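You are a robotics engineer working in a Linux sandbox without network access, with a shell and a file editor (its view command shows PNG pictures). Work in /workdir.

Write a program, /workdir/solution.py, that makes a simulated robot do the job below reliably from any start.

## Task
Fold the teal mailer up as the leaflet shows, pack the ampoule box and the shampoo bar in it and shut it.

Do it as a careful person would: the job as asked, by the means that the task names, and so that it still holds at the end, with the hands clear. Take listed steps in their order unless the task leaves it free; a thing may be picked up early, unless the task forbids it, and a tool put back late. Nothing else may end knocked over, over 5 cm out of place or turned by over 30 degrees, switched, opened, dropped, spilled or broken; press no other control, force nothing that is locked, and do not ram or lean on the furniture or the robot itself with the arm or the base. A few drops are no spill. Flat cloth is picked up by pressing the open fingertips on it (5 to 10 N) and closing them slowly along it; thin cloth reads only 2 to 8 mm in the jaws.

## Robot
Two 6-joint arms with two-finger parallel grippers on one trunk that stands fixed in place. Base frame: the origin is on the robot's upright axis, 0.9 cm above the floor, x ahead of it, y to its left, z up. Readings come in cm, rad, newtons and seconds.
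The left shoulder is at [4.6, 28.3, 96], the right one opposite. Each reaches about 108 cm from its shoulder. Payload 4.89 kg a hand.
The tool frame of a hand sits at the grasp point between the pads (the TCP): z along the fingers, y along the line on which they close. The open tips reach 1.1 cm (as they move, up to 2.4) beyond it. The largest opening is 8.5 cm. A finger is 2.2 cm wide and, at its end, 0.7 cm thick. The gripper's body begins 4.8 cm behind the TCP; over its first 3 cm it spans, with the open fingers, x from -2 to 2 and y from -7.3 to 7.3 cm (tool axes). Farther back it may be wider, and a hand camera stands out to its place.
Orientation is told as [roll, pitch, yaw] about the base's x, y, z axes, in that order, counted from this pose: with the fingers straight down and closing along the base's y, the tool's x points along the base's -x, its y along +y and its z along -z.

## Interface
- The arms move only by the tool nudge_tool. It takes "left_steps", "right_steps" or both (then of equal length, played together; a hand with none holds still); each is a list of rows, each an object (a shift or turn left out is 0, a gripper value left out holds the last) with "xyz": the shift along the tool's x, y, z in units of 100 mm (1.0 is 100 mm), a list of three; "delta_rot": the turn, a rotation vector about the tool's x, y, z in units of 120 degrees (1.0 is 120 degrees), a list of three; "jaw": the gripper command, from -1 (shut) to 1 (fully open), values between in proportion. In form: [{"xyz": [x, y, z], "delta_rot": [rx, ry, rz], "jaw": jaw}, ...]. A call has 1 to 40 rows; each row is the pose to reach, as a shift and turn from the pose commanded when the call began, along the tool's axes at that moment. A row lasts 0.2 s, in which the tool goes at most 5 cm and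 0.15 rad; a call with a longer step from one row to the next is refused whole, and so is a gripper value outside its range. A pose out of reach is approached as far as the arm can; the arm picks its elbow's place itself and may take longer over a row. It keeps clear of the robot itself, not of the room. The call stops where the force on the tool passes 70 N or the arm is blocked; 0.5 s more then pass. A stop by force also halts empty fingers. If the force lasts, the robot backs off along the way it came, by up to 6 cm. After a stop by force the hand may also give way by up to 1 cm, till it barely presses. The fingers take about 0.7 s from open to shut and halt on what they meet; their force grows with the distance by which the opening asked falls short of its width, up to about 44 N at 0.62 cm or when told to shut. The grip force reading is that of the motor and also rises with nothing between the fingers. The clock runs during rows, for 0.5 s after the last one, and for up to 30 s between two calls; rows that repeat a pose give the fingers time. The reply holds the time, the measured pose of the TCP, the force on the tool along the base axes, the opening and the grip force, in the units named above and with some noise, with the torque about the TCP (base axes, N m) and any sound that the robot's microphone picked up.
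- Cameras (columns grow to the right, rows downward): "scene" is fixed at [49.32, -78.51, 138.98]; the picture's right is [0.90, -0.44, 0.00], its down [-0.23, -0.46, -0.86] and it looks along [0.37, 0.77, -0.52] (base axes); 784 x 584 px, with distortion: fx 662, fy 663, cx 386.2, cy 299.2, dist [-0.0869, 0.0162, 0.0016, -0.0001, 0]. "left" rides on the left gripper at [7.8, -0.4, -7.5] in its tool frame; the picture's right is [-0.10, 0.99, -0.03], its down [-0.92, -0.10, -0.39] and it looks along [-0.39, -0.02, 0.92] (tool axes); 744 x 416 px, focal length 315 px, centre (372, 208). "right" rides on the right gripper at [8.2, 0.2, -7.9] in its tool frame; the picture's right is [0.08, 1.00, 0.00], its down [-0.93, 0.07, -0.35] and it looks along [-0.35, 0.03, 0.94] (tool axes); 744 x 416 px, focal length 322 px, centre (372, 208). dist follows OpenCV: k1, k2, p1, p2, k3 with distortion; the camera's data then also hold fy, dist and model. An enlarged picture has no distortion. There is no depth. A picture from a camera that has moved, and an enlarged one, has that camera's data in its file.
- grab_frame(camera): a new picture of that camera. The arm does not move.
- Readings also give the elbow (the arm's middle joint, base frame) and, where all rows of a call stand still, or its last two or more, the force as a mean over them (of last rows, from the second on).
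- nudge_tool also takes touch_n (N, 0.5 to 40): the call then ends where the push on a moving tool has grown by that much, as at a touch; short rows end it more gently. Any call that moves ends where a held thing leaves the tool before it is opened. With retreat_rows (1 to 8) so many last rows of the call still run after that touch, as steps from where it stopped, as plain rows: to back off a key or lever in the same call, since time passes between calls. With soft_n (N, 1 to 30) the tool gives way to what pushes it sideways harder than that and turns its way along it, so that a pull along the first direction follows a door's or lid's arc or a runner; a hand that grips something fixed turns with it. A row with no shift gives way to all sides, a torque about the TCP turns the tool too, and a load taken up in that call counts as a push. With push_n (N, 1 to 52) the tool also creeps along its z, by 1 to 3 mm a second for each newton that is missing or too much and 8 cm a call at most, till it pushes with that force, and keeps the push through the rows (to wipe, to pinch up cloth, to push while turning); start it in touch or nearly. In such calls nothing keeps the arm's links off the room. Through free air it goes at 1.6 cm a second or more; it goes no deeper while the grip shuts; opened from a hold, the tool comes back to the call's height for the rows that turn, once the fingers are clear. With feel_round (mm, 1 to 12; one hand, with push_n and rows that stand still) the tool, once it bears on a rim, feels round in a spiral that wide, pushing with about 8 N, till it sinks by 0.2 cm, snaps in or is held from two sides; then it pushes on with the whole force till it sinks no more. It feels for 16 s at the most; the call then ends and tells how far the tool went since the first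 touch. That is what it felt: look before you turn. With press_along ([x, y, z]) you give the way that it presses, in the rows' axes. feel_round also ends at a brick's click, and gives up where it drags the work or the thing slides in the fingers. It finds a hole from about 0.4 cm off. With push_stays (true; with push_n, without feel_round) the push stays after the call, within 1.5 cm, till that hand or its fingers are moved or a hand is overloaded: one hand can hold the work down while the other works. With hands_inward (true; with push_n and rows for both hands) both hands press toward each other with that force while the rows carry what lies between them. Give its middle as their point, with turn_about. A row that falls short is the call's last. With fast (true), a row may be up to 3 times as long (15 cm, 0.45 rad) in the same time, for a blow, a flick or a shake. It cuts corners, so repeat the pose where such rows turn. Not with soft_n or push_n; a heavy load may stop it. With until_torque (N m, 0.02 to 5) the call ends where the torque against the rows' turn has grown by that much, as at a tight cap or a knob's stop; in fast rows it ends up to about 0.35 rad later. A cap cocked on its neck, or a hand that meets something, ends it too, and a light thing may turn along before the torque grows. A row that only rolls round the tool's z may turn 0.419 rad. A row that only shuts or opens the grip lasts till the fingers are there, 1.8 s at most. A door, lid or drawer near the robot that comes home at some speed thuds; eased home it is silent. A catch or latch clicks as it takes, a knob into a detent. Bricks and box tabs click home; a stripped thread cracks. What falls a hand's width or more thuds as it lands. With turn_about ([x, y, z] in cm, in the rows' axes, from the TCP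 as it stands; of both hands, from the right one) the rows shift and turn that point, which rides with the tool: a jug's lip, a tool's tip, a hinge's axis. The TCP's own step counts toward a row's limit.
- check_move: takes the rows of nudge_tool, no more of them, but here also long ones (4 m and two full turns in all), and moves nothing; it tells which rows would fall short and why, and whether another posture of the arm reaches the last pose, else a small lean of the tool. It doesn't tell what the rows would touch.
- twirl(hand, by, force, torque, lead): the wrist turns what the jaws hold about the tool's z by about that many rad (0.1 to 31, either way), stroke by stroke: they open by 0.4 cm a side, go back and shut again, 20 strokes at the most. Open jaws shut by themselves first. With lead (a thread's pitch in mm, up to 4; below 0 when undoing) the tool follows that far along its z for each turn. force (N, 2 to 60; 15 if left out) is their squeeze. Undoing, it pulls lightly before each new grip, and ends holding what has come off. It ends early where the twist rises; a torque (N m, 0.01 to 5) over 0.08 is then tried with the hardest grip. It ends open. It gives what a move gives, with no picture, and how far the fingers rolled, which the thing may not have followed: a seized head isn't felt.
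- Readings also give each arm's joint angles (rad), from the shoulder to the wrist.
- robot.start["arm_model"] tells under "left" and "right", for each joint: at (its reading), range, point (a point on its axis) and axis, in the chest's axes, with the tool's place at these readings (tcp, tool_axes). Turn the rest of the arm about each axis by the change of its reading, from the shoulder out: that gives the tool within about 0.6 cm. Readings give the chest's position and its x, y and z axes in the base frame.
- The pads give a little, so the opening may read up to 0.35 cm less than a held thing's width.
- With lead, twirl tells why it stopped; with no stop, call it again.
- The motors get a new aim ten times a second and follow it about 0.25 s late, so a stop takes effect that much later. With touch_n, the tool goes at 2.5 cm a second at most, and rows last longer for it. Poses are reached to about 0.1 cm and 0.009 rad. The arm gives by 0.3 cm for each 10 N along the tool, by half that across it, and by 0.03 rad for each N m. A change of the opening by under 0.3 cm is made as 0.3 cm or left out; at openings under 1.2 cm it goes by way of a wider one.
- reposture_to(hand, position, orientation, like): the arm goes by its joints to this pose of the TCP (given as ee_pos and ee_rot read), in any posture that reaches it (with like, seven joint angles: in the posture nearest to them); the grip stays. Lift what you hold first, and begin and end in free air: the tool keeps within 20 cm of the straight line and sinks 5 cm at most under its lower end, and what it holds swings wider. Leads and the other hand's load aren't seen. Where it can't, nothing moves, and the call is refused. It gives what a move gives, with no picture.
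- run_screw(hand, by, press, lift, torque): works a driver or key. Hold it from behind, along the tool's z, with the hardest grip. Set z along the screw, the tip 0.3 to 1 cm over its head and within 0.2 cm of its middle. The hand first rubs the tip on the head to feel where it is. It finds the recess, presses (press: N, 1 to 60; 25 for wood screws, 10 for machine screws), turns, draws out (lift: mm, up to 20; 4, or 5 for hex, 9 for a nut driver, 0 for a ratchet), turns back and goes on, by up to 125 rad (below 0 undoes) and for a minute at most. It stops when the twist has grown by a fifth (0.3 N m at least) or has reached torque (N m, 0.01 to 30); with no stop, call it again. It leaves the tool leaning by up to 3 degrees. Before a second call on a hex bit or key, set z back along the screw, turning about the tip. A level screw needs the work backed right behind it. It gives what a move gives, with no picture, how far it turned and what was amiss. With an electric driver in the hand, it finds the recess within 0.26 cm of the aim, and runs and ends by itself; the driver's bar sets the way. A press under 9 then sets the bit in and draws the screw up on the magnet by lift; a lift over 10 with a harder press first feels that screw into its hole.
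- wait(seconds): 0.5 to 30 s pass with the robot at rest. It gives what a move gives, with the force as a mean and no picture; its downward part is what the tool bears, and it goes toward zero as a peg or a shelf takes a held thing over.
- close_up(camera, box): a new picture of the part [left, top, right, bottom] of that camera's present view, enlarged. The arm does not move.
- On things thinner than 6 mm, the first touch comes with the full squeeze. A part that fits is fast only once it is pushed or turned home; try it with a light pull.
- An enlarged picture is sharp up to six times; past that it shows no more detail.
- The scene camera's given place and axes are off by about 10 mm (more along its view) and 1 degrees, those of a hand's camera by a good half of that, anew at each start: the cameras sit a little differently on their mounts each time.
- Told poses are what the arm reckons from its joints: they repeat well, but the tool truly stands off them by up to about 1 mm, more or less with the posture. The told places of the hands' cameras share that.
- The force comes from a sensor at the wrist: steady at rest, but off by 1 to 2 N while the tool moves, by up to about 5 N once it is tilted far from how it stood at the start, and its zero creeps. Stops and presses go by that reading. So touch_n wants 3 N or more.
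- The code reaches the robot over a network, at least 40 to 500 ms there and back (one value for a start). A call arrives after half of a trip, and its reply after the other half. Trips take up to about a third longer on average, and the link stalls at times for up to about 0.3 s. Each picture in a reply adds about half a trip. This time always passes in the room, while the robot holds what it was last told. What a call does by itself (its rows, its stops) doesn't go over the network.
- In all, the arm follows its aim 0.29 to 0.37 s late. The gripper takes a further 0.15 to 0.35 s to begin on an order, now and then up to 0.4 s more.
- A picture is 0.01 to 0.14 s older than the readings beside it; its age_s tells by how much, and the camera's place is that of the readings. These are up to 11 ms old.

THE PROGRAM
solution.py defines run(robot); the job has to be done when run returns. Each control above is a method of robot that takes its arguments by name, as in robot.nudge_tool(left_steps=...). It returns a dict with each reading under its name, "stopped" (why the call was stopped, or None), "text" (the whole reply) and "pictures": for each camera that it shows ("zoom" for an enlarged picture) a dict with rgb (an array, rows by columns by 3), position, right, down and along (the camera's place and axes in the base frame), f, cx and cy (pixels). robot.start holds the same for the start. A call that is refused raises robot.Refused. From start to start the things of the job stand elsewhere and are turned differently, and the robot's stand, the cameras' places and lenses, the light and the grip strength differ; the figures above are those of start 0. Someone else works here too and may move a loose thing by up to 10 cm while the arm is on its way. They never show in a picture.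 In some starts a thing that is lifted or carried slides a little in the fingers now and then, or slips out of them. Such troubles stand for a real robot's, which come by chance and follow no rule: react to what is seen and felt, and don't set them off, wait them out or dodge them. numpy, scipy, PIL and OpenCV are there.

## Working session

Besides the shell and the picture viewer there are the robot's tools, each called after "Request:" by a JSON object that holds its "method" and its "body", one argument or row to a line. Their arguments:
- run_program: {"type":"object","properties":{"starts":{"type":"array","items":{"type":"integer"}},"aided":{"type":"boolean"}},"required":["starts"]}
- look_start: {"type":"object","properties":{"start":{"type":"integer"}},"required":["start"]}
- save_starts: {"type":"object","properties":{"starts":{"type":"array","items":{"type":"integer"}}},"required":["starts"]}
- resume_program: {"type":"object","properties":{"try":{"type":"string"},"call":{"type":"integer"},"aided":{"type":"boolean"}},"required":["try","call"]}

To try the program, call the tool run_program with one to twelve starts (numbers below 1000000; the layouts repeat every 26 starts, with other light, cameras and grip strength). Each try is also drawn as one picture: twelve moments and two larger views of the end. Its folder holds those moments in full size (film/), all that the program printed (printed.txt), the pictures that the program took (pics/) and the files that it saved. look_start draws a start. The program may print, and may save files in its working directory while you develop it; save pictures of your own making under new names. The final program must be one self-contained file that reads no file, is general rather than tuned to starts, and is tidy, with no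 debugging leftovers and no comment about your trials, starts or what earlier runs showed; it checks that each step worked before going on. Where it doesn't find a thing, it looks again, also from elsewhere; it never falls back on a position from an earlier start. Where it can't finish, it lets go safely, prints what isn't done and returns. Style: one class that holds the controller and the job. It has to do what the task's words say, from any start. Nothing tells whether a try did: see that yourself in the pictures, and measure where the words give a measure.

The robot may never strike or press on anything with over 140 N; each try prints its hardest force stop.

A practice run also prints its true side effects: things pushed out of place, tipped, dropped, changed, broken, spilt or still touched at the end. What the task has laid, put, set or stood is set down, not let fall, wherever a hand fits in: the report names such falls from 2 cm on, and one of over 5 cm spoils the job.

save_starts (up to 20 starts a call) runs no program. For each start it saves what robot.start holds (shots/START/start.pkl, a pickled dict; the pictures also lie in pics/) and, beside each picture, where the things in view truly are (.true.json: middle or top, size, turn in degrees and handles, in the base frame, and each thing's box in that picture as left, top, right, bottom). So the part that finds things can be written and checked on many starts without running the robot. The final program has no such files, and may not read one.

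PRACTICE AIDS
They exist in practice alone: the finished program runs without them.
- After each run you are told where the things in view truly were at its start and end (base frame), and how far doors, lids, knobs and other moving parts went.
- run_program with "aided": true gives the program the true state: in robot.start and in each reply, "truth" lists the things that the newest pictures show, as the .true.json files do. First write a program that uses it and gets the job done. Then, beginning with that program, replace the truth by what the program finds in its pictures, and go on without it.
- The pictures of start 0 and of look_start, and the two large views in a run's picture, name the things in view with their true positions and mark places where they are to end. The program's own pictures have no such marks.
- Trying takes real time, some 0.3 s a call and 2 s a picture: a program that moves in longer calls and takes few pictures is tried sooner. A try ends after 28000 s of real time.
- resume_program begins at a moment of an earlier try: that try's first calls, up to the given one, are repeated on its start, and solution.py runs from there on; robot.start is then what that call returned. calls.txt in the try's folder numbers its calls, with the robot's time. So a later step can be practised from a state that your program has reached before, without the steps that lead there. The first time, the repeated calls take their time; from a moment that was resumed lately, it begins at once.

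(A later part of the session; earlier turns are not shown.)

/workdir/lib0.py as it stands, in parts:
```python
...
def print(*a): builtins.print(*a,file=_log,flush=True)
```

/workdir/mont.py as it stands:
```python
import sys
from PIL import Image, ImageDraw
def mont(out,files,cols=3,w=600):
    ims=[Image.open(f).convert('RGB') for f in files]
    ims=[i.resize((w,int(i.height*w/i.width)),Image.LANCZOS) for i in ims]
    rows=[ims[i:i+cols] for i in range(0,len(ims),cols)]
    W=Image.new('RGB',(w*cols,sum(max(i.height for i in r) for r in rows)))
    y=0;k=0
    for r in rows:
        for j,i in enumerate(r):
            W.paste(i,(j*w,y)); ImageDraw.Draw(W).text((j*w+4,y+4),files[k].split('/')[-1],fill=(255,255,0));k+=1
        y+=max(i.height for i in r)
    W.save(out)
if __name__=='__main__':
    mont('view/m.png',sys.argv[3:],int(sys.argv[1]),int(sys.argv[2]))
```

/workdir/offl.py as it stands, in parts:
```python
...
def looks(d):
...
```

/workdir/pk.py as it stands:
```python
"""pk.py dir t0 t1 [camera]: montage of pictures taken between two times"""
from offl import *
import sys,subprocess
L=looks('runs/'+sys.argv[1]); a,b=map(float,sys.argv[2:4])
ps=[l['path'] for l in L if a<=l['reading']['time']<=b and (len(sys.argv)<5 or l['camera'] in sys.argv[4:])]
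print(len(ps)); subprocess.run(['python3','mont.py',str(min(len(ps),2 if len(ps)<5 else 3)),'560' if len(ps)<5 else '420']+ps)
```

Request:
{"method": "run_program", "body": {
  "starts": [34,38,39,40,41,43,44,45],
  "aided": true
}}

```text
start 34: the program ran to its end; ended at 993 s after 527 calls; force stops 0; side effects: none; picture: runs/047_start34/film.png
truly, at the start (base frame, cm): teal mailer middle [73.4, 12.2, 79.1], turned -111.0 degrees; ampoule box middle [84.0, -22.5, 80.8], turned 27.0 degrees; teal mailer inside top [73.8, 12.1, 79.3], turned -111.0 degrees; shampoo bar middle [65.5, -22.1, 80.8], turned -167.0 degrees; kit board middle [73.7, -26.3, 79.4], turned -92.0 degrees; teal mailer front wall middle [65.2, 15.4, 79.1], turned to 0.0 degrees (shut 90.0, open 0.0); teal mailer right inner wall middle [66.1, -6.3, 79.1], turned to 0.0 degrees (shut 90.0, open 0.0); teal mailer right front ear middle [61.3, 5.1, 79.1], turned to -0.0 degrees (shut 90.0, open 0.0); teal mailer left front ear middle [69.4, 25.7, 79.1], turned to -0.0 degrees (shut 90.0, open 0.0); teal mailer right wall top middle [67.5, -2.9, 79.1], turned to 0.0 degrees (shut 90.0, open 0.0); teal mailer right outer wall middle [68.8, 0.6, 79.1], turned to -0.0 degrees (shut 90.0, open 0.0); teal mailer left outer wall middle [77.9, 23.9, 79.1], turned to -0.0 degrees (shut 90.0, open 0.0); teal mailer right back ear middle [77.4, -1.2, 79.1], turned to 0.0 degrees (shut 90.0, open 0.0); teal mailer left wall top middle [79.3, 27.4, 79.1], turned to 0.0 degrees (shut 90.0, open 0.0); rubber stamp middle [87.3, -37.3, 82.9], turned -92.0 degrees; teal mailer back wall middle [81.6, 9.0, 79.1], turned to -0.0 degrees (shut 90.0, open 0.0)
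truly, at the end (base frame, cm): teal mailer middle [68.6, 11.0, 79.1], turned -89.0 degrees; ampoule box middle [68.6, 11.0, 80.3], turned 92.0 degrees; teal mailer inside top [69.0, 11.1, 79.3], turned -89.0 degrees; shampoo bar middle [68.8, 11.1, 82.4], turned 92.0 degrees; teal mailer left wall top middle [68.4, 19.8, 86.0], turned to 93.0 degrees (shut 90.0, open 0.0); teal mailer right wall top middle [68.8, 2.3, 86.0], turned to 93.3 degrees (shut 90.0, open 0.0); teal mailer left outer wall middle [68.4, 20.1, 82.6], turned to 89.6 degrees (shut 90.0, open 0.0); teal mailer right outer wall middle [68.8, 2.0, 82.6], turned to 89.6 degrees (shut 90.0, open 0.0); teal mailer left front ear middle [65.4, 19.7, 82.5], turned to 89.5 degrees (shut 90.0, open 0.0); teal mailer right front ear middle [65.7, 2.3, 82.5], turned to 89.8 degrees (shut 90.0, open 0.0); teal mailer left inner wall middle [68.4, 19.4, 82.6], turned to 86.4 degrees (shut 90.0, open 0.0); teal mailer left lid wing middle [68.6, 18.8, 83.2], turned to 93.0 degrees (shut 90.0, open 0.0); teal mailer right inner wall middle [68.7, 2.7, 82.6], turned to 86.1 degrees (shut 90.0, open 0.0); teal mailer right lid wing middle [68.9, 3.3, 83.2], turned to 94.2 degrees (shut 90.0, open 0.0); kit board middle [73.7, -26.3, 79.4], turned -92.0 degrees; teal mailer lid middle [68.6, 11.0, 85.8], turned to 91.4 degrees (shut 90.0, open 0.0)
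truly, parts that move: teal mailer front wall turns from 90 (shut) to 0 (open) degrees: 0 at the start, 0 to 145.8 on the way, 89.3 at the end; teal mailer right inner wall turns from 90 (shut) to 0 (open) degrees: 0 at the start, 0 to 108.9 on the way, 86.1 at the end; teal mailer right front ear turns from 90 (shut) to 0 (open) degrees: -0 at the start, -25.7 to 156.2 on the way, 89.8 at the end; teal mailer left front ear turns from 90 (shut) to 0 (open) degrees: -0 at the start, -25.7 to 156.8 on the way, 89.5 at the end; teal mailer right wall top turns from 90 (shut) to 0 (open) degrees: 0 at the start, 0 to 94.6 on the way, 93.3 at the end; teal mailer right outer wall turns from 90 (shut) to 0 (open) degrees: -0 at the start, -0.1 to 90.5 on the way, 89.6 at the end; teal mailer left outer wall turns from 90 (shut) to 0 (open) degrees: -0 at the start, -0.1 to 90.4 on the way, 89.6 at the end; teal mailer right back ear turns from 90 (shut) to 0 (open) degrees: 0 at the start, -8.3 to 156.7 on the way, 89.5 at the end
The mailer is folded, packed and shut.

start 38: the program ran to its end; ended at 1579 s after 764 calls; force stops 0; side effects: none; picture: runs/047_start38/film.png
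truly, at the start (base frame, cm): teal mailer middle [65.0, 41.5, 77.8], turned -38.0 degrees; ampoule box middle [89.8, -1.4, 79.4], turned 17.0 degrees; teal mailer inside top [65.2, 41.8, 77.9], turned -38.0 degrees; shampoo bar middle [76.3, 0.9, 79.5], turned -85.0 degrees; teal mailer left outer wall middle [54.4, 49.7, 77.8], turned to 0.0 degrees (shut 90.0, open 0.0); teal mailer left wall top middle [51.2, 52.1, 77.8], turned to -0.0 degrees (shut 90.0, open 0.0); teal mailer left back ear middle [61.1, 55.9, 77.8], turned to 0.0 degrees (shut 90.0, open 0.0); teal mailer left inner wall middle [48.1, 54.5, 77.8], turned to -0.0 degrees (shut 90.0, open 0.0); teal mailer left front ear middle [50.1, 41.6, 77.8], turned to -0.0 degrees (shut 90.0, open 0.0); teal mailer back wall middle [70.6, 48.8, 77.8], turned to -0.0 degrees (shut 90.0, open 0.0); teal mailer front wall middle [59.4, 34.3, 77.8], turned to 0.0 degrees (shut 90.0, open 0.0); teal mailer left lid wing middle [67.1, 62.8, 77.8], turned to 0.0 degrees (shut 90.0, open 0.0); teal mailer lid middle [76.1, 55.9, 77.8], turned to 0.0 degrees (shut 90.0, open 0.0); kit board middle [82.0, 3.9, 78.0], turned -85.0 degrees; teal mailer right back ear middle [79.8, 41.4, 77.8], turned to 0.1 degrees (shut 90.0, open 0.0); teal mailer right outer wall middle [75.6, 33.3, 77.8], turned to 0.0 degrees (shut 90.0, open 0.0)
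truly, at the end (base frame, cm): teal mailer middle [56.3, 69.1, 77.8], turned -88.0 degrees; ampoule box middle [56.0, 69.2, 78.9], turned 93.0 degrees; teal mailer inside top [56.7, 69.1, 77.9], turned -88.0 degrees; shampoo bar middle [55.9, 69.1, 81.0], turned 95.0 degrees; teal mailer right lid wing middle [59.3, 59.8, 90.3], turned to 70.3 degrees (shut 90.0, open 0.0); teal mailer right wall top middle [56.6, 59.8, 85.1], turned to 93.7 degrees (shut 90.0, open 0.0); teal mailer right outer wall middle [56.7, 59.4, 81.5], turned to 89.6 degrees (shut 90.0, open 0.0); teal mailer right inner wall middle [56.6, 60.1, 81.5], turned to 85.7 degrees (shut 90.0, open 0.0); teal mailer right front ear middle [53.6, 59.6, 81.3], turned to 89.5 degrees (shut 90.0, open 0.0); teal mailer tuck flap middle [58.0, 69.2, 95.7], turned to 88.8 degrees (shut 90.0, open 0.0); teal mailer lid middle [61.5, 69.3, 90.5], turned to 2.9 degrees (shut 90.0, open 0.0); teal mailer back wall middle [61.8, 69.3, 81.5], turned to 89.9 degrees (shut 90.0, open 0.0); teal mailer front wall middle [50.7, 68.9, 81.4], turned to 89.5 degrees (shut 90.0, open 0.0); teal mailer left lid wing middle [58.5, 77.6, 90.3], turned to 93.6 degrees (shut 90.0, open 0.0); teal mailer left wall top middle [55.9, 78.5, 85.1], turned to 93.2 degrees (shut 90.0, open 0.0); kit board middle [82.0, 3.9, 78.0], turned -85.0 degrees
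truly, parts that move: teal mailer left outer wall turns from 90 (shut) to 0 (open) degrees: 0 at the start, -0.1 to 90.4 on the way, 89.6 at the end; teal mailer left wall top turns from 90 (shut) to 0 (open) degrees: -0 at the start, -0 to 99.3 on the way, 93.2 at the end; teal mailer left back ear turns from 90 (shut) to 0 (open) degrees: 0 at the start, -18.3 to 156.5 on the way, 89.5 at the end; teal mailer left inner wall turns from 90 (shut) to 0 (open) degrees: -0 at the start, -0 to 108.5 on the way, 86.2 at the end; teal mailer left front ear turns from 90 (shut) to 0 (open) degrees: -0 at the start, -26.5 to 155.5 on the way, 89.5 at the end; teal mailer back wall turns from 90 (shut) to 0 (open) degrees: -0 at the start, -0.2 to 144.5 on the way, 89.9 at the end; teal mailer front wall turns from 90 (shut) to 0 (open) degrees: 0 at the start, 0 to 146.2 on the way, 89.5 at the end; teal mailer left lid wing turns from 90 (shut) to 0 (open) degrees: 0 at the start, 0 to 162.5 on the way, 93.6 at the end
Trying to pack the shampoo bar: the right hand was stopped on its way
Trying to pack the shampoo bar: the left hand was stopped on its way
Trying to shut the lid: the mailer can't be made out
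Trying to shut the lid: there is no free place on the bench to work on the mailer
Trying to shut the lid: there is no free place on the bench to work on the mailer
Trying to shut the lid: there is no free place on the bench to work on the mailer
Trying to shut the lid: there is no free place on the bench to work on the mailer
Trying to shut the lid: there is no free place on the bench to work on the mailer
Not done: shut the lid

start 39: the program ran to its end; ended at 1085 s after 580 calls; force stops 0; side effects: none; picture: runs/047_start39/film.png
truly, at the start (base frame, cm): teal mailer middle [71.2, 17.1, 77.8], turned -79.0 degrees; ampoule box middle [90.2, -18.3, 79.5], turned 27.0 degrees; teal mailer inside top [71.6, 17.2, 77.9], turned -79.0 degrees; shampoo bar middle [73.0, -10.2, 79.5], turned 159.0 degrees; teal mailer left front ear middle [60.4, 26.2, 77.8], turned to -0.0 degrees (shut 90.0, open 0.0); teal mailer left wall top middle [68.3, 32.4, 77.8], turned to 0.0 degrees (shut 90.0, open 0.0); teal mailer left inner wall middle [67.7, 35.8, 77.8], turned to 0.0 degrees (shut 90.0, open 0.0); teal mailer left outer wall middle [69.0, 28.9, 77.8], turned to -0.0 degrees (shut 90.0, open 0.0); teal mailer front wall middle [62.3, 15.4, 77.8], turned to 0.0 degrees (shut 90.0, open 0.0); kit board middle [81.5, -15.0, 78.0], turned -79.0 degrees; rubber stamp middle [90.1, -30.3, 81.5], turned -50.0 degrees; teal mailer left back ear middle [78.0, 29.6, 77.8], turned to 0.0 degrees (shut 90.0, open 0.0); teal mailer right front ear middle [64.4, 4.7, 77.8], turned to -0.0 degrees (shut 90.0, open 0.0); teal mailer back wall middle [80.2, 18.8, 77.8], turned to -0.0 degrees (shut 90.0, open 0.0); teal mailer right inner wall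 middle [74.7, -1.5, 77.8], turned to 0.0 degrees (shut 90.0, open 0.0); teal mailer right outer wall middle [73.4, 5.4, 77.8], turned to -0.0 degrees (shut 90.0, open 0.0)
truly, at the end (base frame, cm): teal mailer middle [68.6, 17.1, 77.8], turned -94.0 degrees; ampoule box middle [68.8, 17.1, 79.0], turned 88.0 degrees; teal mailer inside top [69.1, 17.1, 77.9], turned -94.0 degrees; shampoo bar middle [68.8, 16.9, 81.2], turned -93.0 degrees; teal mailer left wall top middle [69.2, 25.5, 84.2], turned to 93.8 degrees (shut 90.0, open 0.0); teal mailer right wall top middle [68.1, 8.7, 84.2], turned to 93.5 degrees (shut 90.0, open 0.0); teal mailer left outer wall middle [69.2, 25.8, 81.0], turned to 89.6 degrees (shut 90.0, open 0.0); teal mailer right outer wall middle [68.1, 8.4, 81.0], turned to 89.6 degrees (shut 90.0, open 0.0); teal mailer left front ear middle [65.9, 25.7, 80.9], turned to 89.5 degrees (shut 90.0, open 0.0); teal mailer left inner wall middle [69.2, 25.1, 81.0], turned to 85.6 degrees (shut 90.0, open 0.0); teal mailer right lid wing middle [68.3, 9.5, 81.6], turned to 89.5 degrees (shut 90.0, open 0.0); teal mailer right inner wall middle [68.1, 9.1, 81.0], turned to 85.9 degrees (shut 90.0, open 0.0); teal mailer left lid wing middle [69.3, 24.5, 81.6], turned to 94.1 degrees (shut 90.0, open 0.0); teal mailer lid middle [68.7, 17.1, 84.0], turned to 91.1 degrees (shut 90.0, open 0.0); kit board middle [81.5, -15.0, 78.0], turned -79.0 degrees; teal mailer front wall middle [62.7, 17.5, 81.0], turned to 89.2 degrees (shut 90.0, open 0.0)
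truly, parts that move: teal mailer left front ear turns from 90 (shut) to 0 (open) degrees: -0 at the start, -24.6 to 156.1 on the way, 89.5 at the end; teal mailer left wall top turns from 90 (shut) to 0 (open) degrees: 0 at the start, 0 to 98.6 on the way, 93.8 at the end; teal mailer left inner wall turns from 90 (shut) to 0 (open) degrees: 0 at the start, 0 to 106.7 on the way, 85.6 at the end; teal mailer left outer wall turns from 90 (shut) to 0 (open) degrees: -0 at the start, -0.1 to 90.4 on the way, 89.6 at the end; teal mailer front wall turns from 90 (shut) to 0 (open) degrees: 0 at the start, 0 to 145.3 on the way, 89.2 at the end; teal mailer left back ear turns from 90 (shut) to 0 (open) degrees: 0 at the start, -19.4 to 157.4 on the way, 89.5 at the end; teal mailer right front ear turns from 90 (shut) to 0 (open) degrees: -0 at the start, -24.6 to 151.1 on the way, 89.5 at the end; teal mailer back wall turns from 90 (shut) to 0 (open) degrees: -0 at the start, -0 to 145.1 on the way, 91.2 at the end
The mailer is folded, packed and shut.

start 40: the program ran to its end; ended at 984 s after 526 calls; force stops 0; side effects: none; picture: runs/047_start40/film.png
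truly, at the start (base frame, cm): teal mailer middle [70.7, 11.9, 77.5], turned -75.0 degrees; ampoule box middle [85.0, -14.3, 79.1], turned -134.0 degrees; teal mailer inside top [71.1, 12.0, 77.7], turned -75.0 degrees; shampoo bar middle [66.3, -16.6, 79.2], turned -2.0 degrees; teal mailer left front ear middle [59.6, 20.1, 77.5], turned to -0.0 degrees (shut 90.0, open 0.0); teal mailer front wall middle [62.3, 9.6, 77.5], turned to 0.0 degrees (shut 90.0, open 0.0); teal mailer left outer wall middle [67.5, 23.8, 77.5], turned to -0.0 degrees (shut 90.0, open 0.0); teal mailer left wall top middle [66.5, 27.5, 77.5], turned to 0.0 degrees (shut 90.0, open 0.0); teal mailer left inner wall middle [65.5, 31.1, 77.5], turned to 0.0 degrees (shut 90.0, open 0.0); teal mailer left back ear middle [76.2, 24.7, 77.5], turned to 0.0 degrees (shut 90.0, open 0.0); teal mailer right front ear middle [65.2, -0.8, 77.5], turned to -0.0 degrees (shut 90.0, open 0.0); kit board middle [76.0, -21.8, 77.8], turned -78.0 degrees; teal mailer back wall middle [79.2, 14.2, 77.5], turned to -0.0 degrees (shut 90.0, open 0.0); teal mailer right inner wall middle [75.9, -7.3, 77.5], turned to 0.0 degrees (shut 90.0, open 0.0); teal mailer right wall top middle [75.0, -3.6, 77.5], turned to 0.0 degrees (shut 90.0, open 0.0); teal mailer right outer wall middle [74.0, 0.0, 77.5], turned to -0.0 degrees (shut 90.0, open 0.0)
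truly, at the end (base frame, cm): teal mailer middle [67.0, 20.5, 77.5], turned -84.0 degrees; ampoule box middle [66.8, 20.6, 78.7], turned -84.0 degrees; teal mailer inside top [67.3, 20.5, 77.7], turned -84.0 degrees; shampoo bar middle [67.1, 20.4, 80.8], turned 96.0 degrees; teal mailer right wall top middle [67.8, 12.0, 84.5], turned to 93.6 degrees (shut 90.0, open 0.0); teal mailer left wall top middle [66.1, 29.0, 84.5], turned to 93.2 degrees (shut 90.0, open 0.0); teal mailer right outer wall middle [67.9, 11.7, 81.0], turned to 89.6 degrees (shut 90.0, open 0.0); teal mailer left outer wall middle [66.0, 29.3, 81.0], turned to 89.6 degrees (shut 90.0, open 0.0); teal mailer right front ear middle [64.9, 11.7, 80.9], turned to 89.5 degrees (shut 90.0, open 0.0); teal mailer left front ear middle [63.1, 28.6, 80.9], turned to 89.5 degrees (shut 90.0, open 0.0); teal mailer right inner wall middle [67.8, 12.4, 81.0], turned to 85.8 degrees (shut 90.0, open 0.0); teal mailer right lid wing middle [67.9, 13.0, 81.7], turned to 93.2 degrees (shut 90.0, open 0.0); teal mailer left inner wall middle [66.1, 28.6, 81.0], turned to 86.2 degrees (shut 90.0, open 0.0); teal mailer left lid wing middle [66.3, 27.9, 81.7], turned to 96.7 degrees (shut 90.0, open 0.0); teal mailer lid middle [67.0, 20.5, 84.2], turned to 91.5 degrees (shut 90.0, open 0.0); teal mailer front wall middle [61.6, 19.9, 81.0], turned to 89.3 degrees (shut 90.0, open 0.0)
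truly, parts that move: teal mailer left front ear turns from 90 (shut) to 0 (open) degrees: -0 at the start, -26.4 to 156.7 on the way, 89.5 at the end; teal mailer front wall turns from 90 (shut) to 0 (open) degrees: 0 at the start, 0 to 146 on the way, 89.3 at the end; teal mailer left outer wall turns from 90 (shut) to 0 (open) degrees: -0 at the start, -0.1 to 90.4 on the way, 89.6 at the end; teal mailer left wall top turns from 90 (shut) to 0 (open) degrees: 0 at the start, 0 to 99.2 on the way, 93.2 at the end; teal mailer left inner wall turns from 90 (shut) to 0 (open) degrees: 0 at the start, 0 to 113.1 on the way, 86.2 at the end; teal mailer left back ear turns from 90 (shut) to 0 (open) degrees: 0 at the start, -19.3 to 156.8 on the way, 89.5 at the end; teal mailer right front ear turns from 90 (shut) to 0 (open) degrees: -0 at the start, -26.4 to 154.4 on the way, 89.5 at the end; teal mailer back wall turns from 90 (shut) to 0 (open) degrees: -0 at the start, -0.2 to 145.2 on the way, 91.1 at the end
The mailer is folded, packed and shut.

start 41: the program ran to its end; ended at 1107 s after 572 calls; force stops 0; side effects: none; picture: runs/047_start41/film.png
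truly, at the start (base frame, cm): teal mailer middle [71.3, 20.6, 77.8], turned -104.0 degrees; ampoule box middle [87.5, -22.0, 79.4], turned -57.0 degrees; teal mailer inside top [71.8, 20.5, 77.9], turned -104.0 degrees; shampoo bar middle [73.7, -12.4, 79.4], turned 168.0 degrees; teal mailer front wall middle [62.4, 22.8, 77.8], turned to 0.0 degrees (shut 90.0, open 0.0); teal mailer left front ear middle [65.5, 34.7, 77.8], turned to -0.0 degrees (shut 90.0, open 0.0); teal mailer left outer wall middle [74.6, 33.5, 77.8], turned to -0.0 degrees (shut 90.0, open 0.0); teal mailer right front ear middle [59.6, 10.8, 77.8], turned to -0.0 degrees (shut 90.0, open 0.0); teal mailer left wall top middle [75.4, 37.0, 77.8], turned to 0.0 degrees (shut 90.0, open 0.0); teal mailer left inner wall middle [76.3, 40.4, 77.8], turned to 0.0 degrees (shut 90.0, open 0.0); teal mailer right outer wall middle [68.1, 7.6, 77.8], turned to -0.0 degrees (shut 90.0, open 0.0); teal mailer back wall middle [80.3, 18.3, 77.8], turned to -0.0 degrees (shut 90.0, open 0.0); teal mailer left back ear middle [83.1, 30.4, 77.8], turned to 0.0 degrees (shut 90.0, open 0.0); teal mailer right wall top middle [67.2, 4.1, 77.8], turned to 0.0 degrees (shut 90.0, open 0.0); kit board middle [78.1, -17.7, 78.0], turned -83.0 degrees; teal mailer right back ear middle [77.1, 6.4, 77.8], turned to 0.0 degrees (shut 90.0, open 0.0)
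truly, at the end (base frame, cm): teal mailer middle [69.5, 21.4, 77.8], turned -89.0 degrees; ampoule box middle [69.6, 21.3, 79.0], turned 90.0 degrees; teal mailer inside top [69.9, 21.4, 77.9], turned -89.0 degrees; shampoo bar middle [69.5, 21.1, 81.0], turned -89.0 degrees; teal mailer left wall top middle [69.3, 31.1, 84.2], turned to 93.7 degrees (shut 90.0, open 0.0); teal mailer right wall top middle [69.6, 11.6, 84.2], turned to 94.2 degrees (shut 90.0, open 0.0); teal mailer left outer wall middle [69.3, 31.5, 81.0], turned to 89.6 degrees (shut 90.0, open 0.0); teal mailer right outer wall middle [69.6, 11.3, 81.0], turned to 89.6 degrees (shut 90.0, open 0.0); teal mailer left front ear middle [66.0, 31.1, 80.9], turned to 89.5 degrees (shut 90.0, open 0.0); teal mailer left inner wall middle [69.3, 30.8, 81.0], turned to 85.7 degrees (shut 90.0, open 0.0); teal mailer right lid wing middle [69.7, 12.4, 81.6], turned to 89.1 degrees (shut 90.0, open 0.0); teal mailer left lid wing middle [69.5, 30.2, 81.7], turned to 94.1 degrees (shut 90.0, open 0.0); teal mailer right inner wall middle [69.6, 12.0, 81.0], turned to 85.1 degrees (shut 90.0, open 0.0); kit board middle [78.1, -17.7, 78.0], turned -83.0 degrees; teal mailer lid middle [69.5, 21.4, 84.0], turned to 91.1 degrees (shut 90.0, open 0.0); teal mailer front wall middle [63.5, 21.3, 81.0], turned to 89.2 degrees (shut 90.0, open 0.0)
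truly, parts that move: teal mailer front wall turns from 90 (shut) to 0 (open) degrees: 0 at the start, 0 to 144.1 on the way, 89.2 at the end; teal mailer left front ear turns from 90 (shut) to 0 (open) degrees: -0 at the start, -21.6 to 157.2 on the way, 89.5 at the end; teal mailer left outer wall turns from 90 (shut) to 0 (open) degrees: -0 at the start, -0.1 to 90.5 on the way, 89.6 at the end; teal mailer right front ear turns from 90 (shut) to 0 (open) degrees: -0 at the start, -21.6 to 158.7 on the way, 89.5 at the end; teal mailer left wall top turns from 90 (shut) to 0 (open) degrees: 0 at the start, 0 to 99.3 on the way, 93.7 at the end; teal mailer left inner wall turns from 90 (shut) to 0 (open) degrees: 0 at the start, 0 to 106.4 on the way, 85.7 at the end; teal mailer right outer wall turns from 90 (shut) to 0 (open) degrees: -0 at the start, -0.1 to 90.7 on the way, 89.6 at the end; teal mailer back wall turns from 90 (shut) to 0 (open) degrees: -0 at the start, -0 to 145.3 on the way, 91.1 at the end
Trying to pack the ampoule box: the right hand was stopped on its way
The mailer is folded, packed and shut.

start 43: the program ran to its end; ended at 1174 s after 556 calls; force stops 0; side effects: none; picture: runs/047_start43/film.png
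truly, at the start (base frame, cm): teal mailer middle [78.9, 20.8, 77.4], turned -98.0 degrees; ampoule box middle [92.7, -13.3, 79.0], turned 32.0 degrees; teal mailer inside top [79.3, 20.8, 77.5], turned -98.0 degrees; shampoo bar middle [78.3, -16.0, 79.2], turned 76.0 degrees; teal mailer left front ear middle [72.2, 34.1, 77.4], turned to -0.0 degrees (shut 90.0, open 0.0); teal mailer front wall middle [70.3, 22.1, 77.4], turned to 0.0 degrees (shut 90.0, open 0.0); teal mailer left outer wall middle [80.8, 34.2, 77.4], turned to -0.0 degrees (shut 90.0, open 0.0); teal mailer left wall top middle [81.3, 37.8, 77.4], turned to 0.0 degrees (shut 90.0, open 0.0); teal mailer left inner wall middle [81.9, 41.3, 77.4], turned to 0.0 degrees (shut 90.0, open 0.0); teal mailer right front ear middle [68.7, 10.0, 77.4], turned to -0.0 degrees (shut 90.0, open 0.0); teal mailer left back ear middle [89.1, 31.7, 77.4], turned to 0.0 degrees (shut 90.0, open 0.0); teal mailer right outer wall middle [77.0, 7.5, 77.4], turned to -0.0 degrees (shut 90.0, open 0.0); teal mailer back wall middle [87.5, 19.6, 77.4], turned to -0.0 degrees (shut 90.0, open 0.0); teal mailer right wall top middle [76.5, 3.9, 77.4], turned to 0.0 degrees (shut 90.0, open 0.0); teal mailer right inner wall middle [76.0, 0.3, 77.4], turned to 0.0 degrees (shut 90.0, open 0.0); kit board middle [86.9, -16.9, 77.6], turned -90.0 degrees
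truly, at the end (base frame, cm): teal mailer middle [74.2, 13.4, 77.4], turned -91.0 degrees; ampoule box middle [74.3, 13.1, 78.5], turned 88.0 degrees; teal mailer inside top [74.6, 13.4, 77.5], turned -91.0 degrees; shampoo bar middle [74.2, 13.2, 80.7], turned -91.0 degrees; teal mailer left wall top middle [74.4, 23.2, 84.0], turned to 93.5 degrees (shut 90.0, open 0.0); teal mailer right wall top middle [74.0, 3.5, 84.0], turned to 92.9 degrees (shut 90.0, open 0.0); teal mailer left outer wall middle [74.4, 23.5, 80.7], turned to 89.6 degrees (shut 90.0, open 0.0); teal mailer right outer wall middle [74.0, 3.2, 80.7], turned to 89.6 degrees (shut 90.0, open 0.0); teal mailer left front ear middle [71.4, 23.3, 80.6], turned to 89.5 degrees (shut 90.0, open 0.0); teal mailer left inner wall middle [74.4, 22.8, 80.7], turned to 85.8 degrees (shut 90.0, open 0.0); teal mailer left lid wing middle [74.5, 22.2, 81.4], turned to 94.2 degrees (shut 90.0, open 0.0); teal mailer right inner wall middle [74.0, 3.9, 80.7], turned to 86.5 degrees (shut 90.0, open 0.0); teal mailer right lid wing middle [74.2, 4.5, 81.4], turned to 93.4 degrees (shut 90.0, open 0.0); kit board middle [86.9, -16.9, 77.6], turned -90.0 degrees; teal mailer lid middle [74.2, 13.4, 83.8], turned to 91.3 degrees (shut 90.0, open 0.0); teal mailer front wall middle [68.8, 13.5, 80.7], turned to 89.2 degrees (shut 90.0, open 0.0)
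truly, parts that move: teal mailer left front ear turns from 90 (shut) to 0 (open) degrees: -0 at the start, -23.7 to 154.8 on the way, 89.5 at the end; teal mailer front wall turns from 90 (shut) to 0 (open) degrees: 0 at the start, 0 to 145 on the way, 89.2 at the end; teal mailer left outer wall turns from 90 (shut) to 0 (open) degrees: -0 at the start, -0.1 to 90.4 on the way, 89.6 at the end; teal mailer left wall top turns from 90 (shut) to 0 (open) degrees: 0 at the start, 0 to 98.6 on the way, 93.5 at the end; teal mailer left inner wall turns from 90 (shut) to 0 (open) degrees: 0 at the start, 0 to 108.9 on the way, 85.8 at the end; teal mailer right front ear turns from 90 (shut) to 0 (open) degrees: -0 at the start, -23.7 to 157.4 on the way, 89.6 at the end; teal mailer left back ear turns from 90 (shut) to 0 (open) degrees: 0 at the start, -18 to 157.4 on the way, 89.5 at the end; teal mailer right outer wall turns from 90 (shut) to 0 (open) degrees: -0 at the start, -0.1 to 90.6 on the way, 89.6 at the end
The mailer is folded, packed and shut.

start 44: the program ran to its end; ended at 1061 s after 616 calls; force stops 0; side effects: none; picture: runs/047_start44/film.png
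truly, at the start (base frame, cm): teal mailer middle [76.7, 28.2, 78.5], turned -84.0 degrees; ampoule box middle [97.7, -13.6, 79.8], turned -21.0 degrees; teal mailer inside top [77.1, 28.2, 78.6], turned -84.0 degrees; shampoo bar middle [86.4, 1.1, 80.1], turned 69.0 degrees; teal mailer left front ear middle [66.6, 39.0, 78.5], turned to -0.0 degrees (shut 90.0, open 0.0); teal mailer left wall top middle [74.8, 44.6, 78.5], turned to 0.0 degrees (shut 90.0, open 0.0); teal mailer left outer wall middle [75.2, 41.1, 78.5], turned to -0.0 degrees (shut 90.0, open 0.0); teal mailer left inner wall middle [74.4, 48.2, 78.5], turned to 0.0 degrees (shut 90.0, open 0.0); teal mailer front wall middle [67.8, 27.2, 78.5], turned to 0.0 degrees (shut 90.0, open 0.0); teal mailer left back ear middle [84.1, 40.9, 78.5], turned to 0.0 degrees (shut 90.0, open 0.0); teal mailer back wall middle [85.6, 29.2, 78.5], turned to -0.0 degrees (shut 90.0, open 0.0); teal mailer right front ear middle [69.2, 15.4, 78.5], turned to -0.0 degrees (shut 90.0, open 0.0); teal mailer right inner wall middle [78.9, 8.2, 78.5], turned to 0.0 degrees (shut 90.0, open 0.0); teal mailer left lid wing middle [93.0, 41.0, 78.5], turned to 0.0 degrees (shut 90.0, open 0.0); teal mailer right wall top middle [78.5, 11.7, 78.5], turned to 0.0 degrees (shut 90.0, open 0.0); teal mailer right outer wall middle [78.1, 15.3, 78.5], turned to -0.0 degrees (shut 90.0, open 0.0)
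truly, at the end (base frame, cm): teal mailer middle [73.2, 17.6, 78.5], turned -84.0 degrees; ampoule box middle [73.2, 17.6, 79.6], turned 96.0 degrees; teal mailer inside top [73.6, 17.7, 78.6], turned -84.0 degrees; shampoo bar middle [73.2, 17.8, 81.6], turned 96.0 degrees; teal mailer left wall top middle [72.2, 27.0, 85.0], turned to 93.5 degrees (shut 90.0, open 0.0); teal mailer right wall top middle [74.1, 8.3, 85.0], turned to 93.3 degrees (shut 90.0, open 0.0); teal mailer left outer wall middle [72.2, 27.3, 81.8], turned to 89.6 degrees (shut 90.0, open 0.0); teal mailer right outer wall middle [74.1, 7.9, 81.8], turned to 89.6 degrees (shut 90.0, open 0.0); teal mailer left front ear middle [69.1, 26.6, 81.6], turned to 89.5 degrees (shut 90.0, open 0.0); teal mailer left lid wing middle [72.5, 26.2, 82.4], turned to 89.1 degrees (shut 90.0, open 0.0); teal mailer left inner wall middle [72.3, 26.6, 81.8], turned to 85.9 degrees (shut 90.0, open 0.0); teal mailer right lid wing middle [74.2, 9.1, 82.4], turned to 89.1 degrees (shut 90.0, open 0.0); teal mailer right inner wall middle [74.1, 8.7, 81.8], turned to 86.1 degrees (shut 90.0, open 0.0); kit board middle [91.1, -6.3, 78.7], turned -75.0 degrees; teal mailer lid middle [73.2, 17.6, 84.8], turned to 91.2 degrees (shut 90.0, open 0.0); teal mailer front wall middle [67.5, 17.1, 81.7], turned to 89.3 degrees (shut 90.0, open 0.0)
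truly, parts that move: teal mailer left front ear turns from 90 (shut) to 0 (open) degrees: -0 at the start, -25.2 to 155.2 on the way, 89.5 at the end; teal mailer left wall top turns from 90 (shut) to 0 (open) degrees: 0 at the start, 0 to 98.4 on the way, 93.5 at the end; teal mailer left outer wall turns from 90 (shut) to 0 (open) degrees: -0 at the start, -0.1 to 90.4 on the way, 89.6 at the end; teal mailer left inner wall turns from 90 (shut) to 0 (open) degrees: 0 at the start, 0 to 109.3 on the way, 85.9 at the end; teal mailer front wall turns from 90 (shut) to 0 (open) degrees: 0 at the start, 0 to 145.5 on the way, 89.3 at the end; teal mailer left back ear turns from 90 (shut) to 0 (open) degrees: 0 at the start, -18.7 to 157.4 on the way, 89.5 at the end; teal mailer back wall turns from 90 (shut) to 0 (open) degrees: -0 at the start, -0 to 145 on the way, 91.1 at the end; teal mailer right front ear turns from 90 (shut) to 0 (open) degrees: -0 at the start, -25.2 to 158 on the way, 89.7 at the end
Trying to pack the ampoule box: the right hand was stopped on its way
Trying to pack the ampoule box: the right hand was stopped on its way
The mailer is folded, packed and shut.

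start 45: the program ran to its end; ended at 1029 s after 523 calls; force stops 0; side effects: none; picture: runs/047_start45/film.png
truly, at the start (base frame, cm): teal mailer middle [73.8, 11.2, 77.5], turned -108.0 degrees; ampoule box middle [84.8, -26.1, 79.1], turned 26.0 degrees; teal mailer inside top [74.2, 11.1, 77.6], turned -108.0 degrees; shampoo bar middle [65.5, -34.0, 79.0], turned 92.0 degrees; teal mailer front wall middle [65.1, 14.0, 77.5], turned to 0.0 degrees (shut 90.0, open 0.0); teal mailer left front ear middle [68.7, 25.0, 77.5], turned to -0.0 degrees (shut 90.0, open 0.0); teal mailer right front ear middle [61.7, 3.0, 77.5], turned to 0.0 degrees (shut 90.0, open 0.0); teal mailer right inner wall middle [67.4, -8.9, 77.5], turned to -0.0 degrees (shut 90.0, open 0.0); kit board middle [75.1, -28.0, 77.7], turned -106.0 degrees; teal mailer left outer wall middle [77.8, 23.8, 77.5], turned to 0.0 degrees (shut 90.0, open 0.0); teal mailer right wall top middle [68.6, -5.1, 77.5], turned to -0.0 degrees (shut 90.0, open 0.0); teal mailer left wall top middle [79.0, 27.6, 77.5], turned to -0.0 degrees (shut 90.0, open 0.0); teal mailer right outer wall middle [69.8, -1.3, 77.5], turned to 0.0 degrees (shut 90.0, open 0.0); teal mailer left inner wall middle [80.2, 31.4, 77.5], turned to 0.0 degrees (shut 90.0, open 0.0); teal mailer back wall middle [82.5, 8.5, 77.5], turned to 0.0 degrees (shut 90.0, open 0.0); teal mailer left back ear middle [85.8, 19.5, 77.5], turned to -0.0 degrees (shut 90.0, open 0.0)
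truly, at the end (base frame, cm): teal mailer middle [71.3, 15.1, 77.5], turned -88.0 degrees; ampoule box middle [71.3, 15.3, 78.7], turned 93.0 degrees; teal mailer inside top [71.7, 15.1, 77.6], turned -88.0 degrees; shampoo bar middle [71.5, 15.0, 80.9], turned -88.0 degrees; teal mailer left wall top middle [71.0, 24.2, 84.8], turned to 93.6 degrees (shut 90.0, open 0.0); teal mailer right wall top middle [71.6, 5.9, 84.8], turned to 92.9 degrees (shut 90.0, open 0.0); teal mailer left outer wall middle [71.0, 24.5, 81.2], turned to 89.7 degrees (shut 90.0, open 0.0); teal mailer left front ear middle [67.9, 24.1, 81.0], turned to 89.5 degrees (shut 90.0, open 0.0); teal mailer right outer wall middle [71.6, 5.6, 81.2], turned to 89.7 degrees (shut 90.0, open 0.0); teal mailer right front ear middle [68.5, 5.9, 81.0], turned to 89.8 degrees (shut 90.0, open 0.0); teal mailer left inner wall middle [71.0, 23.8, 81.2], turned to 85.8 degrees (shut 90.0, open 0.0); teal mailer left lid wing middle [71.2, 23.1, 81.9], turned to 95.7 degrees (shut 90.0, open 0.0); teal mailer right lid wing middle [71.7, 6.8, 81.9], turned to 91.3 degrees (shut 90.0, open 0.0); teal mailer right inner wall middle [71.5, 6.3, 81.2], turned to 86.5 degrees (shut 90.0, open 0.0); teal mailer lid middle [71.3, 15.1, 84.6], turned to 91.5 degrees (shut 90.0, open 0.0); kit board middle [75.1, -28.0, 77.7], turned -106.0 degrees
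truly, parts that move: teal mailer front wall turns from 90 (shut) to 0 (open) degrees: 0 at the start, 0 to 146.2 on the way, 89.3 at the end; teal mailer left front ear turns from 90 (shut) to 0 (open) degrees: -0 at the start, -26.6 to 160.9 on the way, 89.5 at the end; teal mailer right front ear turns from 90 (shut) to 0 (open) degrees: 0 at the start, -26.6 to 156.9 on the way, 89.8 at the end; teal mailer right inner wall turns from 90 (shut) to 0 (open) degrees: -0 at the start, -0 to 113.9 on the way, 86.5 at the end; teal mailer left outer wall turns from 90 (shut) to 0 (open) degrees: 0 at the start, -0.2 to 90.4 on the way, 89.7 at the end; teal mailer right wall top turns from 90 (shut) to 0 (open) degrees: -0 at the start, -0 to 95.6 on the way, 92.9 at the end; teal mailer left wall top turns from 90 (shut) to 0 (open) degrees: -0 at the start, -0 to 95.2 on the way, 93.6 at the end; teal mailer right outer wall turns from 90 (shut) to 0 (open) degrees: 0 at the start, -0.1 to 90.5 on the way, 89.7 at the end
The mailer is folded, packed and shut.
```

```bash
cd /workdir && (for s in 34 39 40 41 43 44 45; do ./sm 047_start$s 130 | grep -E "##|NOT YET|TROUBLE|pass"; done;  ./sm 047_start38 150 | sed -n '/== ampoule/,$p' | grep -v sight | head -50) | head -c 7000
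```

```text
## runs/047_start34
## runs/047_start39
734 == NOT YET fold the lid's left wing R[-2,-2,35]o4.2
## runs/047_start40
281 == NOT YET turn in the left back ear R[-1,-1,35]o6.8
## runs/047_start41
722 == NOT YET fold the lid's left wing R[-1,-1,34]o4.2 | e(-.01,-.08,-.13,.5) tilt1
905 == TROUBLE pack the ampoule box: the right hand was stopped on its way move<pick_up<pack 
## runs/047_start43
## runs/047_start44
859 == TROUBLE pack the ampoule box: the right hand was stopped on its way move<pick_up<pack 
886 == TROUBLE pack the ampoule box: the right hand was stopped on its way move<pick_up<pack 
## runs/047_start45
926 == ampoule | e(.15,.07,.10,.3)
938 measured sh1.00 [8.3 4.47 2.2 ] true[8.3, 4.5, 2.3] off[-.03 .06 -.05] yaw0.1 tilt0(0) inbox[ 5.8 -29.4 1.6] | e(.15,.07,.10,.3)
938 grip -48 [-1, 1, 0, 0] | e(.15,.07,.10,.3)
938 grip -32 [1, 1, 0, 0] | e(.15,.07,.10,.3)
946 before sh1.00 [8.3 4.47 2.2 ] true[8.3, 4.5, 2.3] off[ .06 .03 -.05] yaw-.1 tilt0(0) inbox[ 5.8 -29.4 1.6] | e(.15,.07,.10,.3)
957 gripped 4.43 18 | e(.15,.07,.10,.3)
 NOTE 965.6 ['heard: thud', 'stopped in row 27 (right hand): the held thing left the tool; the commanded pose is now the measured one']
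966 == TROUBLE pack the shampoo bar: the right hand was stopped on its way move<travel<approach<lay_in<pack | e(.15,.07,.10,.3)
980 measured sh1.00 [8.28 4.48 2.18] true[8.3, 4.5, 2.3] off[-.1 .05 .01] yaw0.1 tilt0(0) inbox[ .5 -18.3 .9] | e(.11,.08,.10,.3)
980 grip -45 [-1, 1, 180, 0] | e(.11,.08,.10,.3)
980 grip -29 [1, 1, 180, 0] | e(.11,.08,.10,.3)
1008 before sh1.00 [8.28 4.48 2.18] true[8.3, 4.5, 2.3] off[-.07 .04 .01] yaw0.1 tilt0(0) inbox[ .5 -18.3 .9] | e(.11,.08,.10,.3)
1017 gripped 4.43 10 | e(.11,.08,.10,.3)
 NOTE 1019.7 ['stopped in row 8 (left hand): the held thing left the tool; the commanded pose is now the measured one']
1020 == TROUBLE pack the shampoo bar: the left hand was stopped on its way move<pick_up<pack | e(.11,.08,.10,.3)
1049 measured sh1.00 [8.29 4.47 2.18] true[8.3, 4.5, 2.3] off[.03 .06 .05] yaw0.1 tilt0(1) inbox[ 1. -17.8 .9] | e(.11,.10,.10,.3) flap=72(98)
1049 grip -54 [-1, -1, 0, 0] | e(.11,.10,.10,.3)
1049 grip -38 [1, -1, 0, 0] | e(.11,.10,.10,.3)
1060 before sh1.00 [8.29 4.47 2.18] true[8.3, 4.5, 2.3] off[-.13 -.01 .05] yaw0.1 tilt0(1) inbox[ 1. -17.8 .9] | e(.11,.10,.10,.3)
1069 gripped 4.43 12 | e(.11,.10,.10,.3)
1084 down sh0.00 [8.29 4.47 2.18] true[8.3, 4.5, 2.3] off[-.21 .01 -.12] yaw0.4 tilt0(0) inbox[ .1 -.2 3.1] | e(.12,.07,.10,.4)
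1099 measured sh1.00 [8.25 4.44 2.2 ] true[8.3, 4.5, 2.3] off[-.15 .02 -.05] yaw0.4 tilt0(0) inbox[ .1 -.3 3.1] | e(.14,.09,.10,.4)
1099 == shampoo | e(.14,.09,.10,.4)
1151 pressed L[-1,4,36]o6.8 | e(4.43,-.68,.10,.2)
1167 look -.72 .14 .81 | e(5.43,-18.00,-2.10,-.6) tilt13 lid=-3(90) flap=91(90)
1167 look -.03 .15 .23 | e(-.26,-.25,-2.10,-.2) tilt13 lid=-3(4) flap=91(80) Rw=69(105)
1174 look -.79 .16 .86 | e(5.26,-16.67,.10,-.2) lid=-2(90) flap=86(90) Rt=93 Rw=68(70)
1174 look .32 .26 .07 | e(3.06,-.01,.10,-.3) lid=-2(17) flap=86(45) Rw=68(74)
1180 look -.70 .06 .77 | e(-1.08,-16.82,.10,26.4) lid=-2(90) flap=86(90) Rw=68(70)
1180 look .34 .31 .29 | e(.17,.06,.10,-1.0) lid=-2(88) Rw=68(75)
1180 == TROUBLE shut the lid: the mailer can't be made out look<shut_lid | e(5.40,-19.29,.10,-.8) lid=-2(90) Rw=68(70)
1187 look -.74 .09 .81 | e(8.70,-20.87,.10,-19.1) lid=-1(86)
1187 carry 7 -2 -5 | e(.08,.02,.10,-.4)
1199 look .64 .38 .00 | e(.22,-.09,.10,.7) flap=102(84)
1199 look .66 .47 .00 | e(.21,-.12,.10,.7) Lw=94(78) Rw=68(71)
1268 pressed L[0,0,25]o6.7 | e(4.57,-.77,.10,-3.4)
1283 look -.75 .08 .83 | e(7.22,-22.16,-.70,-17.6) tilt9 back=90 lid=-9(91) flap=110(90) Lt=93
1283 look .33 .32 .06 | e(-.73,-.47,-.70,.4) tilt9 lid=-9(3) flap=110(93)
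1291 look -.90 .09 .92 | e(8.14,-18.89,.10,-13.7) lid=4(90) flap=89(90)
1291 == NOT YET shut the lid | e(-.01,.02,.10,-.6)
1291 carry 6 -20 -10 | e(-.01,.02,.10,-.6)
1316 look .56 .32 .00 | e(.16,-.13,.10,.8) lid=6(9) flap=107(86)
1316 look .62 .53 .00 | e(.16,-.10,.10,.8) Lw=94(67) Rw=70(83)
1390 pressed L[-2,-1,37]o6.8 | e(4.58,-.87,.10,-2.4)
1405 look -.71 .09 .82 | e(6.70,-19.88,-.70,-13.4) tilt8 lid=-9(86) flap=103(90)
1405 look .32 .32 .07 | e(-.72,-.36,-.70,.9) tilt8 lid=-9(3) flap=103(87) Lw=94(65) Rw=70(89)
1415 look -.85 .08 .88 | e(3.58,-18.91,.10,1.7) lid=3(90) flap=89(90) Lw=94(68) Rw=70(69)
1415 look .21 .32 .39 | e(-.04,.09,.10,.3) Lw=94(83) Rw=70(79)
1421 look -.58 .11 .62 | e(4.31,-18.67,.10,-2.5) Lw=94(68) Rw=70(69)
1421 look .67 .38 .00 | e(.04,-.09,.10,-179.7) lid=3(25) flap=89(64) Lw=94(73) Rw=70(76)
```

```bash
cd /workdir && (grep -v MARK runs/047_start38/log.txt | awk '$1>=980 && $1<=1152' | grep -v -E "sight|grip|measured|before" | sed -E 's/ #[0-9]+//; s/\b0\././g; s/ +/ /g; s/wedge//' | cut -c1-110 | awk 'NR<12 || NR%4==0' ; ./sm 047_start44 150 | sed -n '/== flap/,/== ampoule/p' | grep -E "gripped|NOTE";  ./sm 047_start41 150 | sed -n '/== flap/,/== ampoule/p' | grep -E "gripped|NOTE") | head -c 4000; python3 pk.py 047_start38 1004 1125 scene
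```

```text
1020 == TROUBLE pack the shampoo bar: the left hand was stopped on its way move<pick_up<pack | e(.11,.08,.10,.
1032 look .82 .33 .00 | e(.11,.10,.10,.3)
1032 look .82 .33 .00 | e(.11,.10,.10,.3)
1076 look .80 .65 .00 | e(.12,.07,.10,.4)
1084 down sh0.00 [8.29 4.47 2.18] true[8.3, 4.5, 2.3] off[-.21 .01 -.12] yaw0.4 tilt0(0) inbox[ .1 -.2 3.1] | 
1089 look .84 .57 .00 | e(.14,.09,.10,.4) Rw=71(70)
1099 == shampoo | e(.14,.09,.10,.4)
1106 look .87 .57 .00 | e(.07,.11,.10,.1)
1111 look .86 .73 .00 R[-2,-1,35]o4.2 | e(.08,.08,.10,.2)
1118  R[-1,-4,33]o4.2 | e(.08,.08,.10,.2)
1120  R[-1,-4,34]o4.2 | e(.08,.08,.10,.2) lid=-20(-29)
1122  R[-1,-4,34]o4.2 | e(.08,.08,.10,.2) lid=-2
1130  L[-3,13,22]o7.7 R[3,-2,2]o4.1 | e(1.82,-.39,.10,-3.8) lid=14 flap=82
1136  | e(3.07,-.73,.10,-1.8) lid=15 flap=135
1142  | e(3.80,-.72,.10,.2) Rw=70
1148  L[4,3,19]o6.1 | e(4.43,-.68,.10,.2) flap=126
858 gripped 4.45 27 
 NOTE 859.3 ['stopped in row 4 (right hand): the held thing left the tool; the commanded pose is now the measured one']
884 gripped 4.45 21 
 NOTE 885.6 ['stopped in row 4 (right hand): the held thing left the tool; the commanded pose is now the measured one']
911 gripped 4.45 12 
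903 gripped 4.28 18 
 NOTE 904.9 ['stopped in row 7 (right hand): the held thing left the tool; the commanded pose is now the measured one']
944 gripped 4.28 18 
8
```

View /workdir/view/m.png

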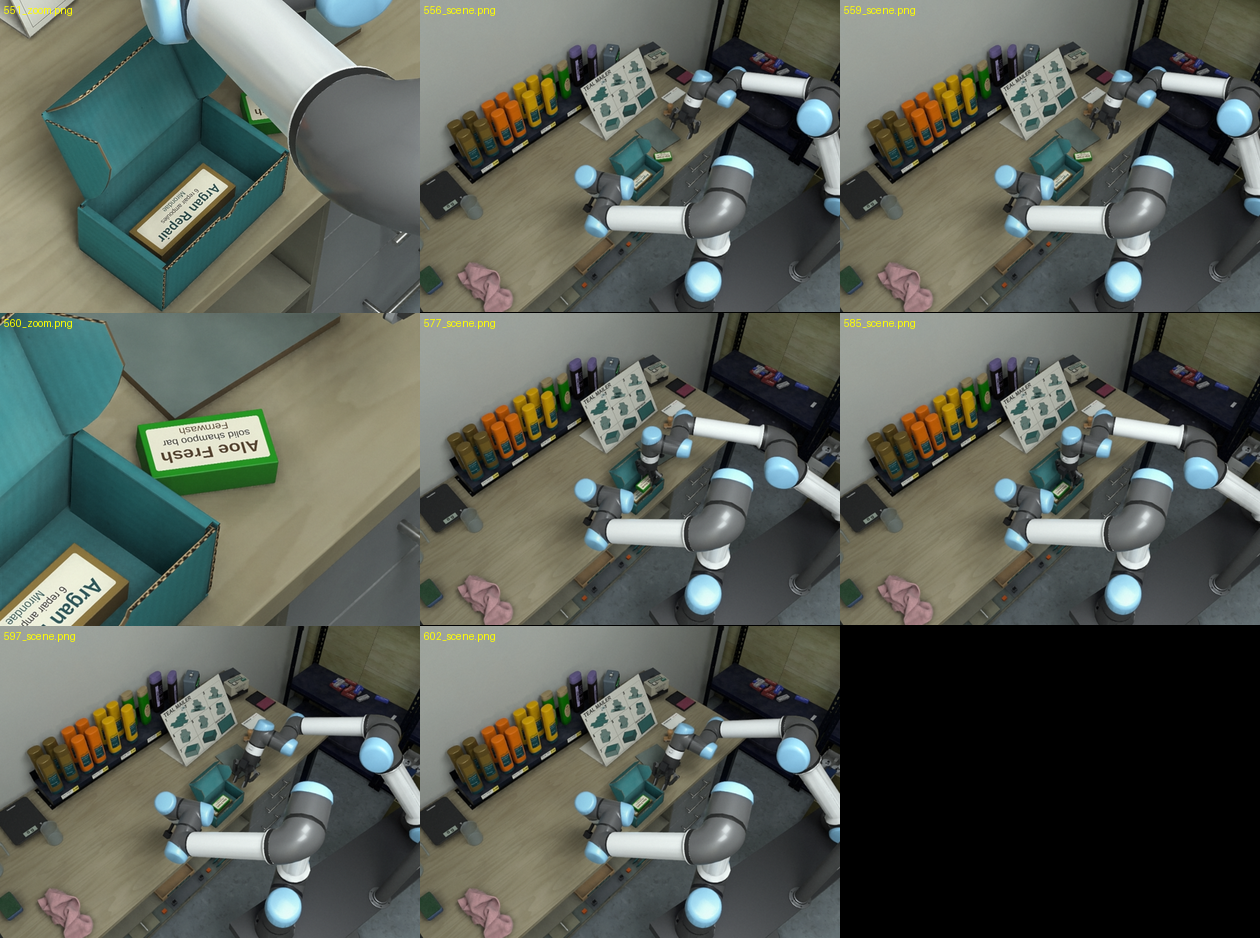

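```bash
cd /workdir && cat > t5.py <<'E'
from offl import *
L=looks('runs/047_start38'); last=None
for l in L:
    t=l['T'].get('right lid wing')
    if t and 760<l['reading']['time']<1120:
        v=(round(l['reading']['time']),round(t['now']))
        if v!=last: print(v,end=' '); last=v
E
python3 t5.py; python3 pk.py 047_start38 1075 1090 right left
```

```text
(783, 71) (792, 72) (799, 71) (805, 71) (829, 71) (831, 71) (841, 71) (846, 71) (848, 71) (858, 71) (875, 71) (883, 71) (902, 71) (916, 71) (923, 71) (926, 71) (928, 71) (932, 71) (935, 71) (938, 71) (946, 71) (966, 71) (969, 71) (977, 71) (980, 71) (1008, 71) (1020, 71) (1032, 71) (1046, 71) (1049, 71) (1060, 71) (1076, 71) (1089, 71) (1096, 71) (1099, 71) (1106, 71) (1111, 71) 4
```

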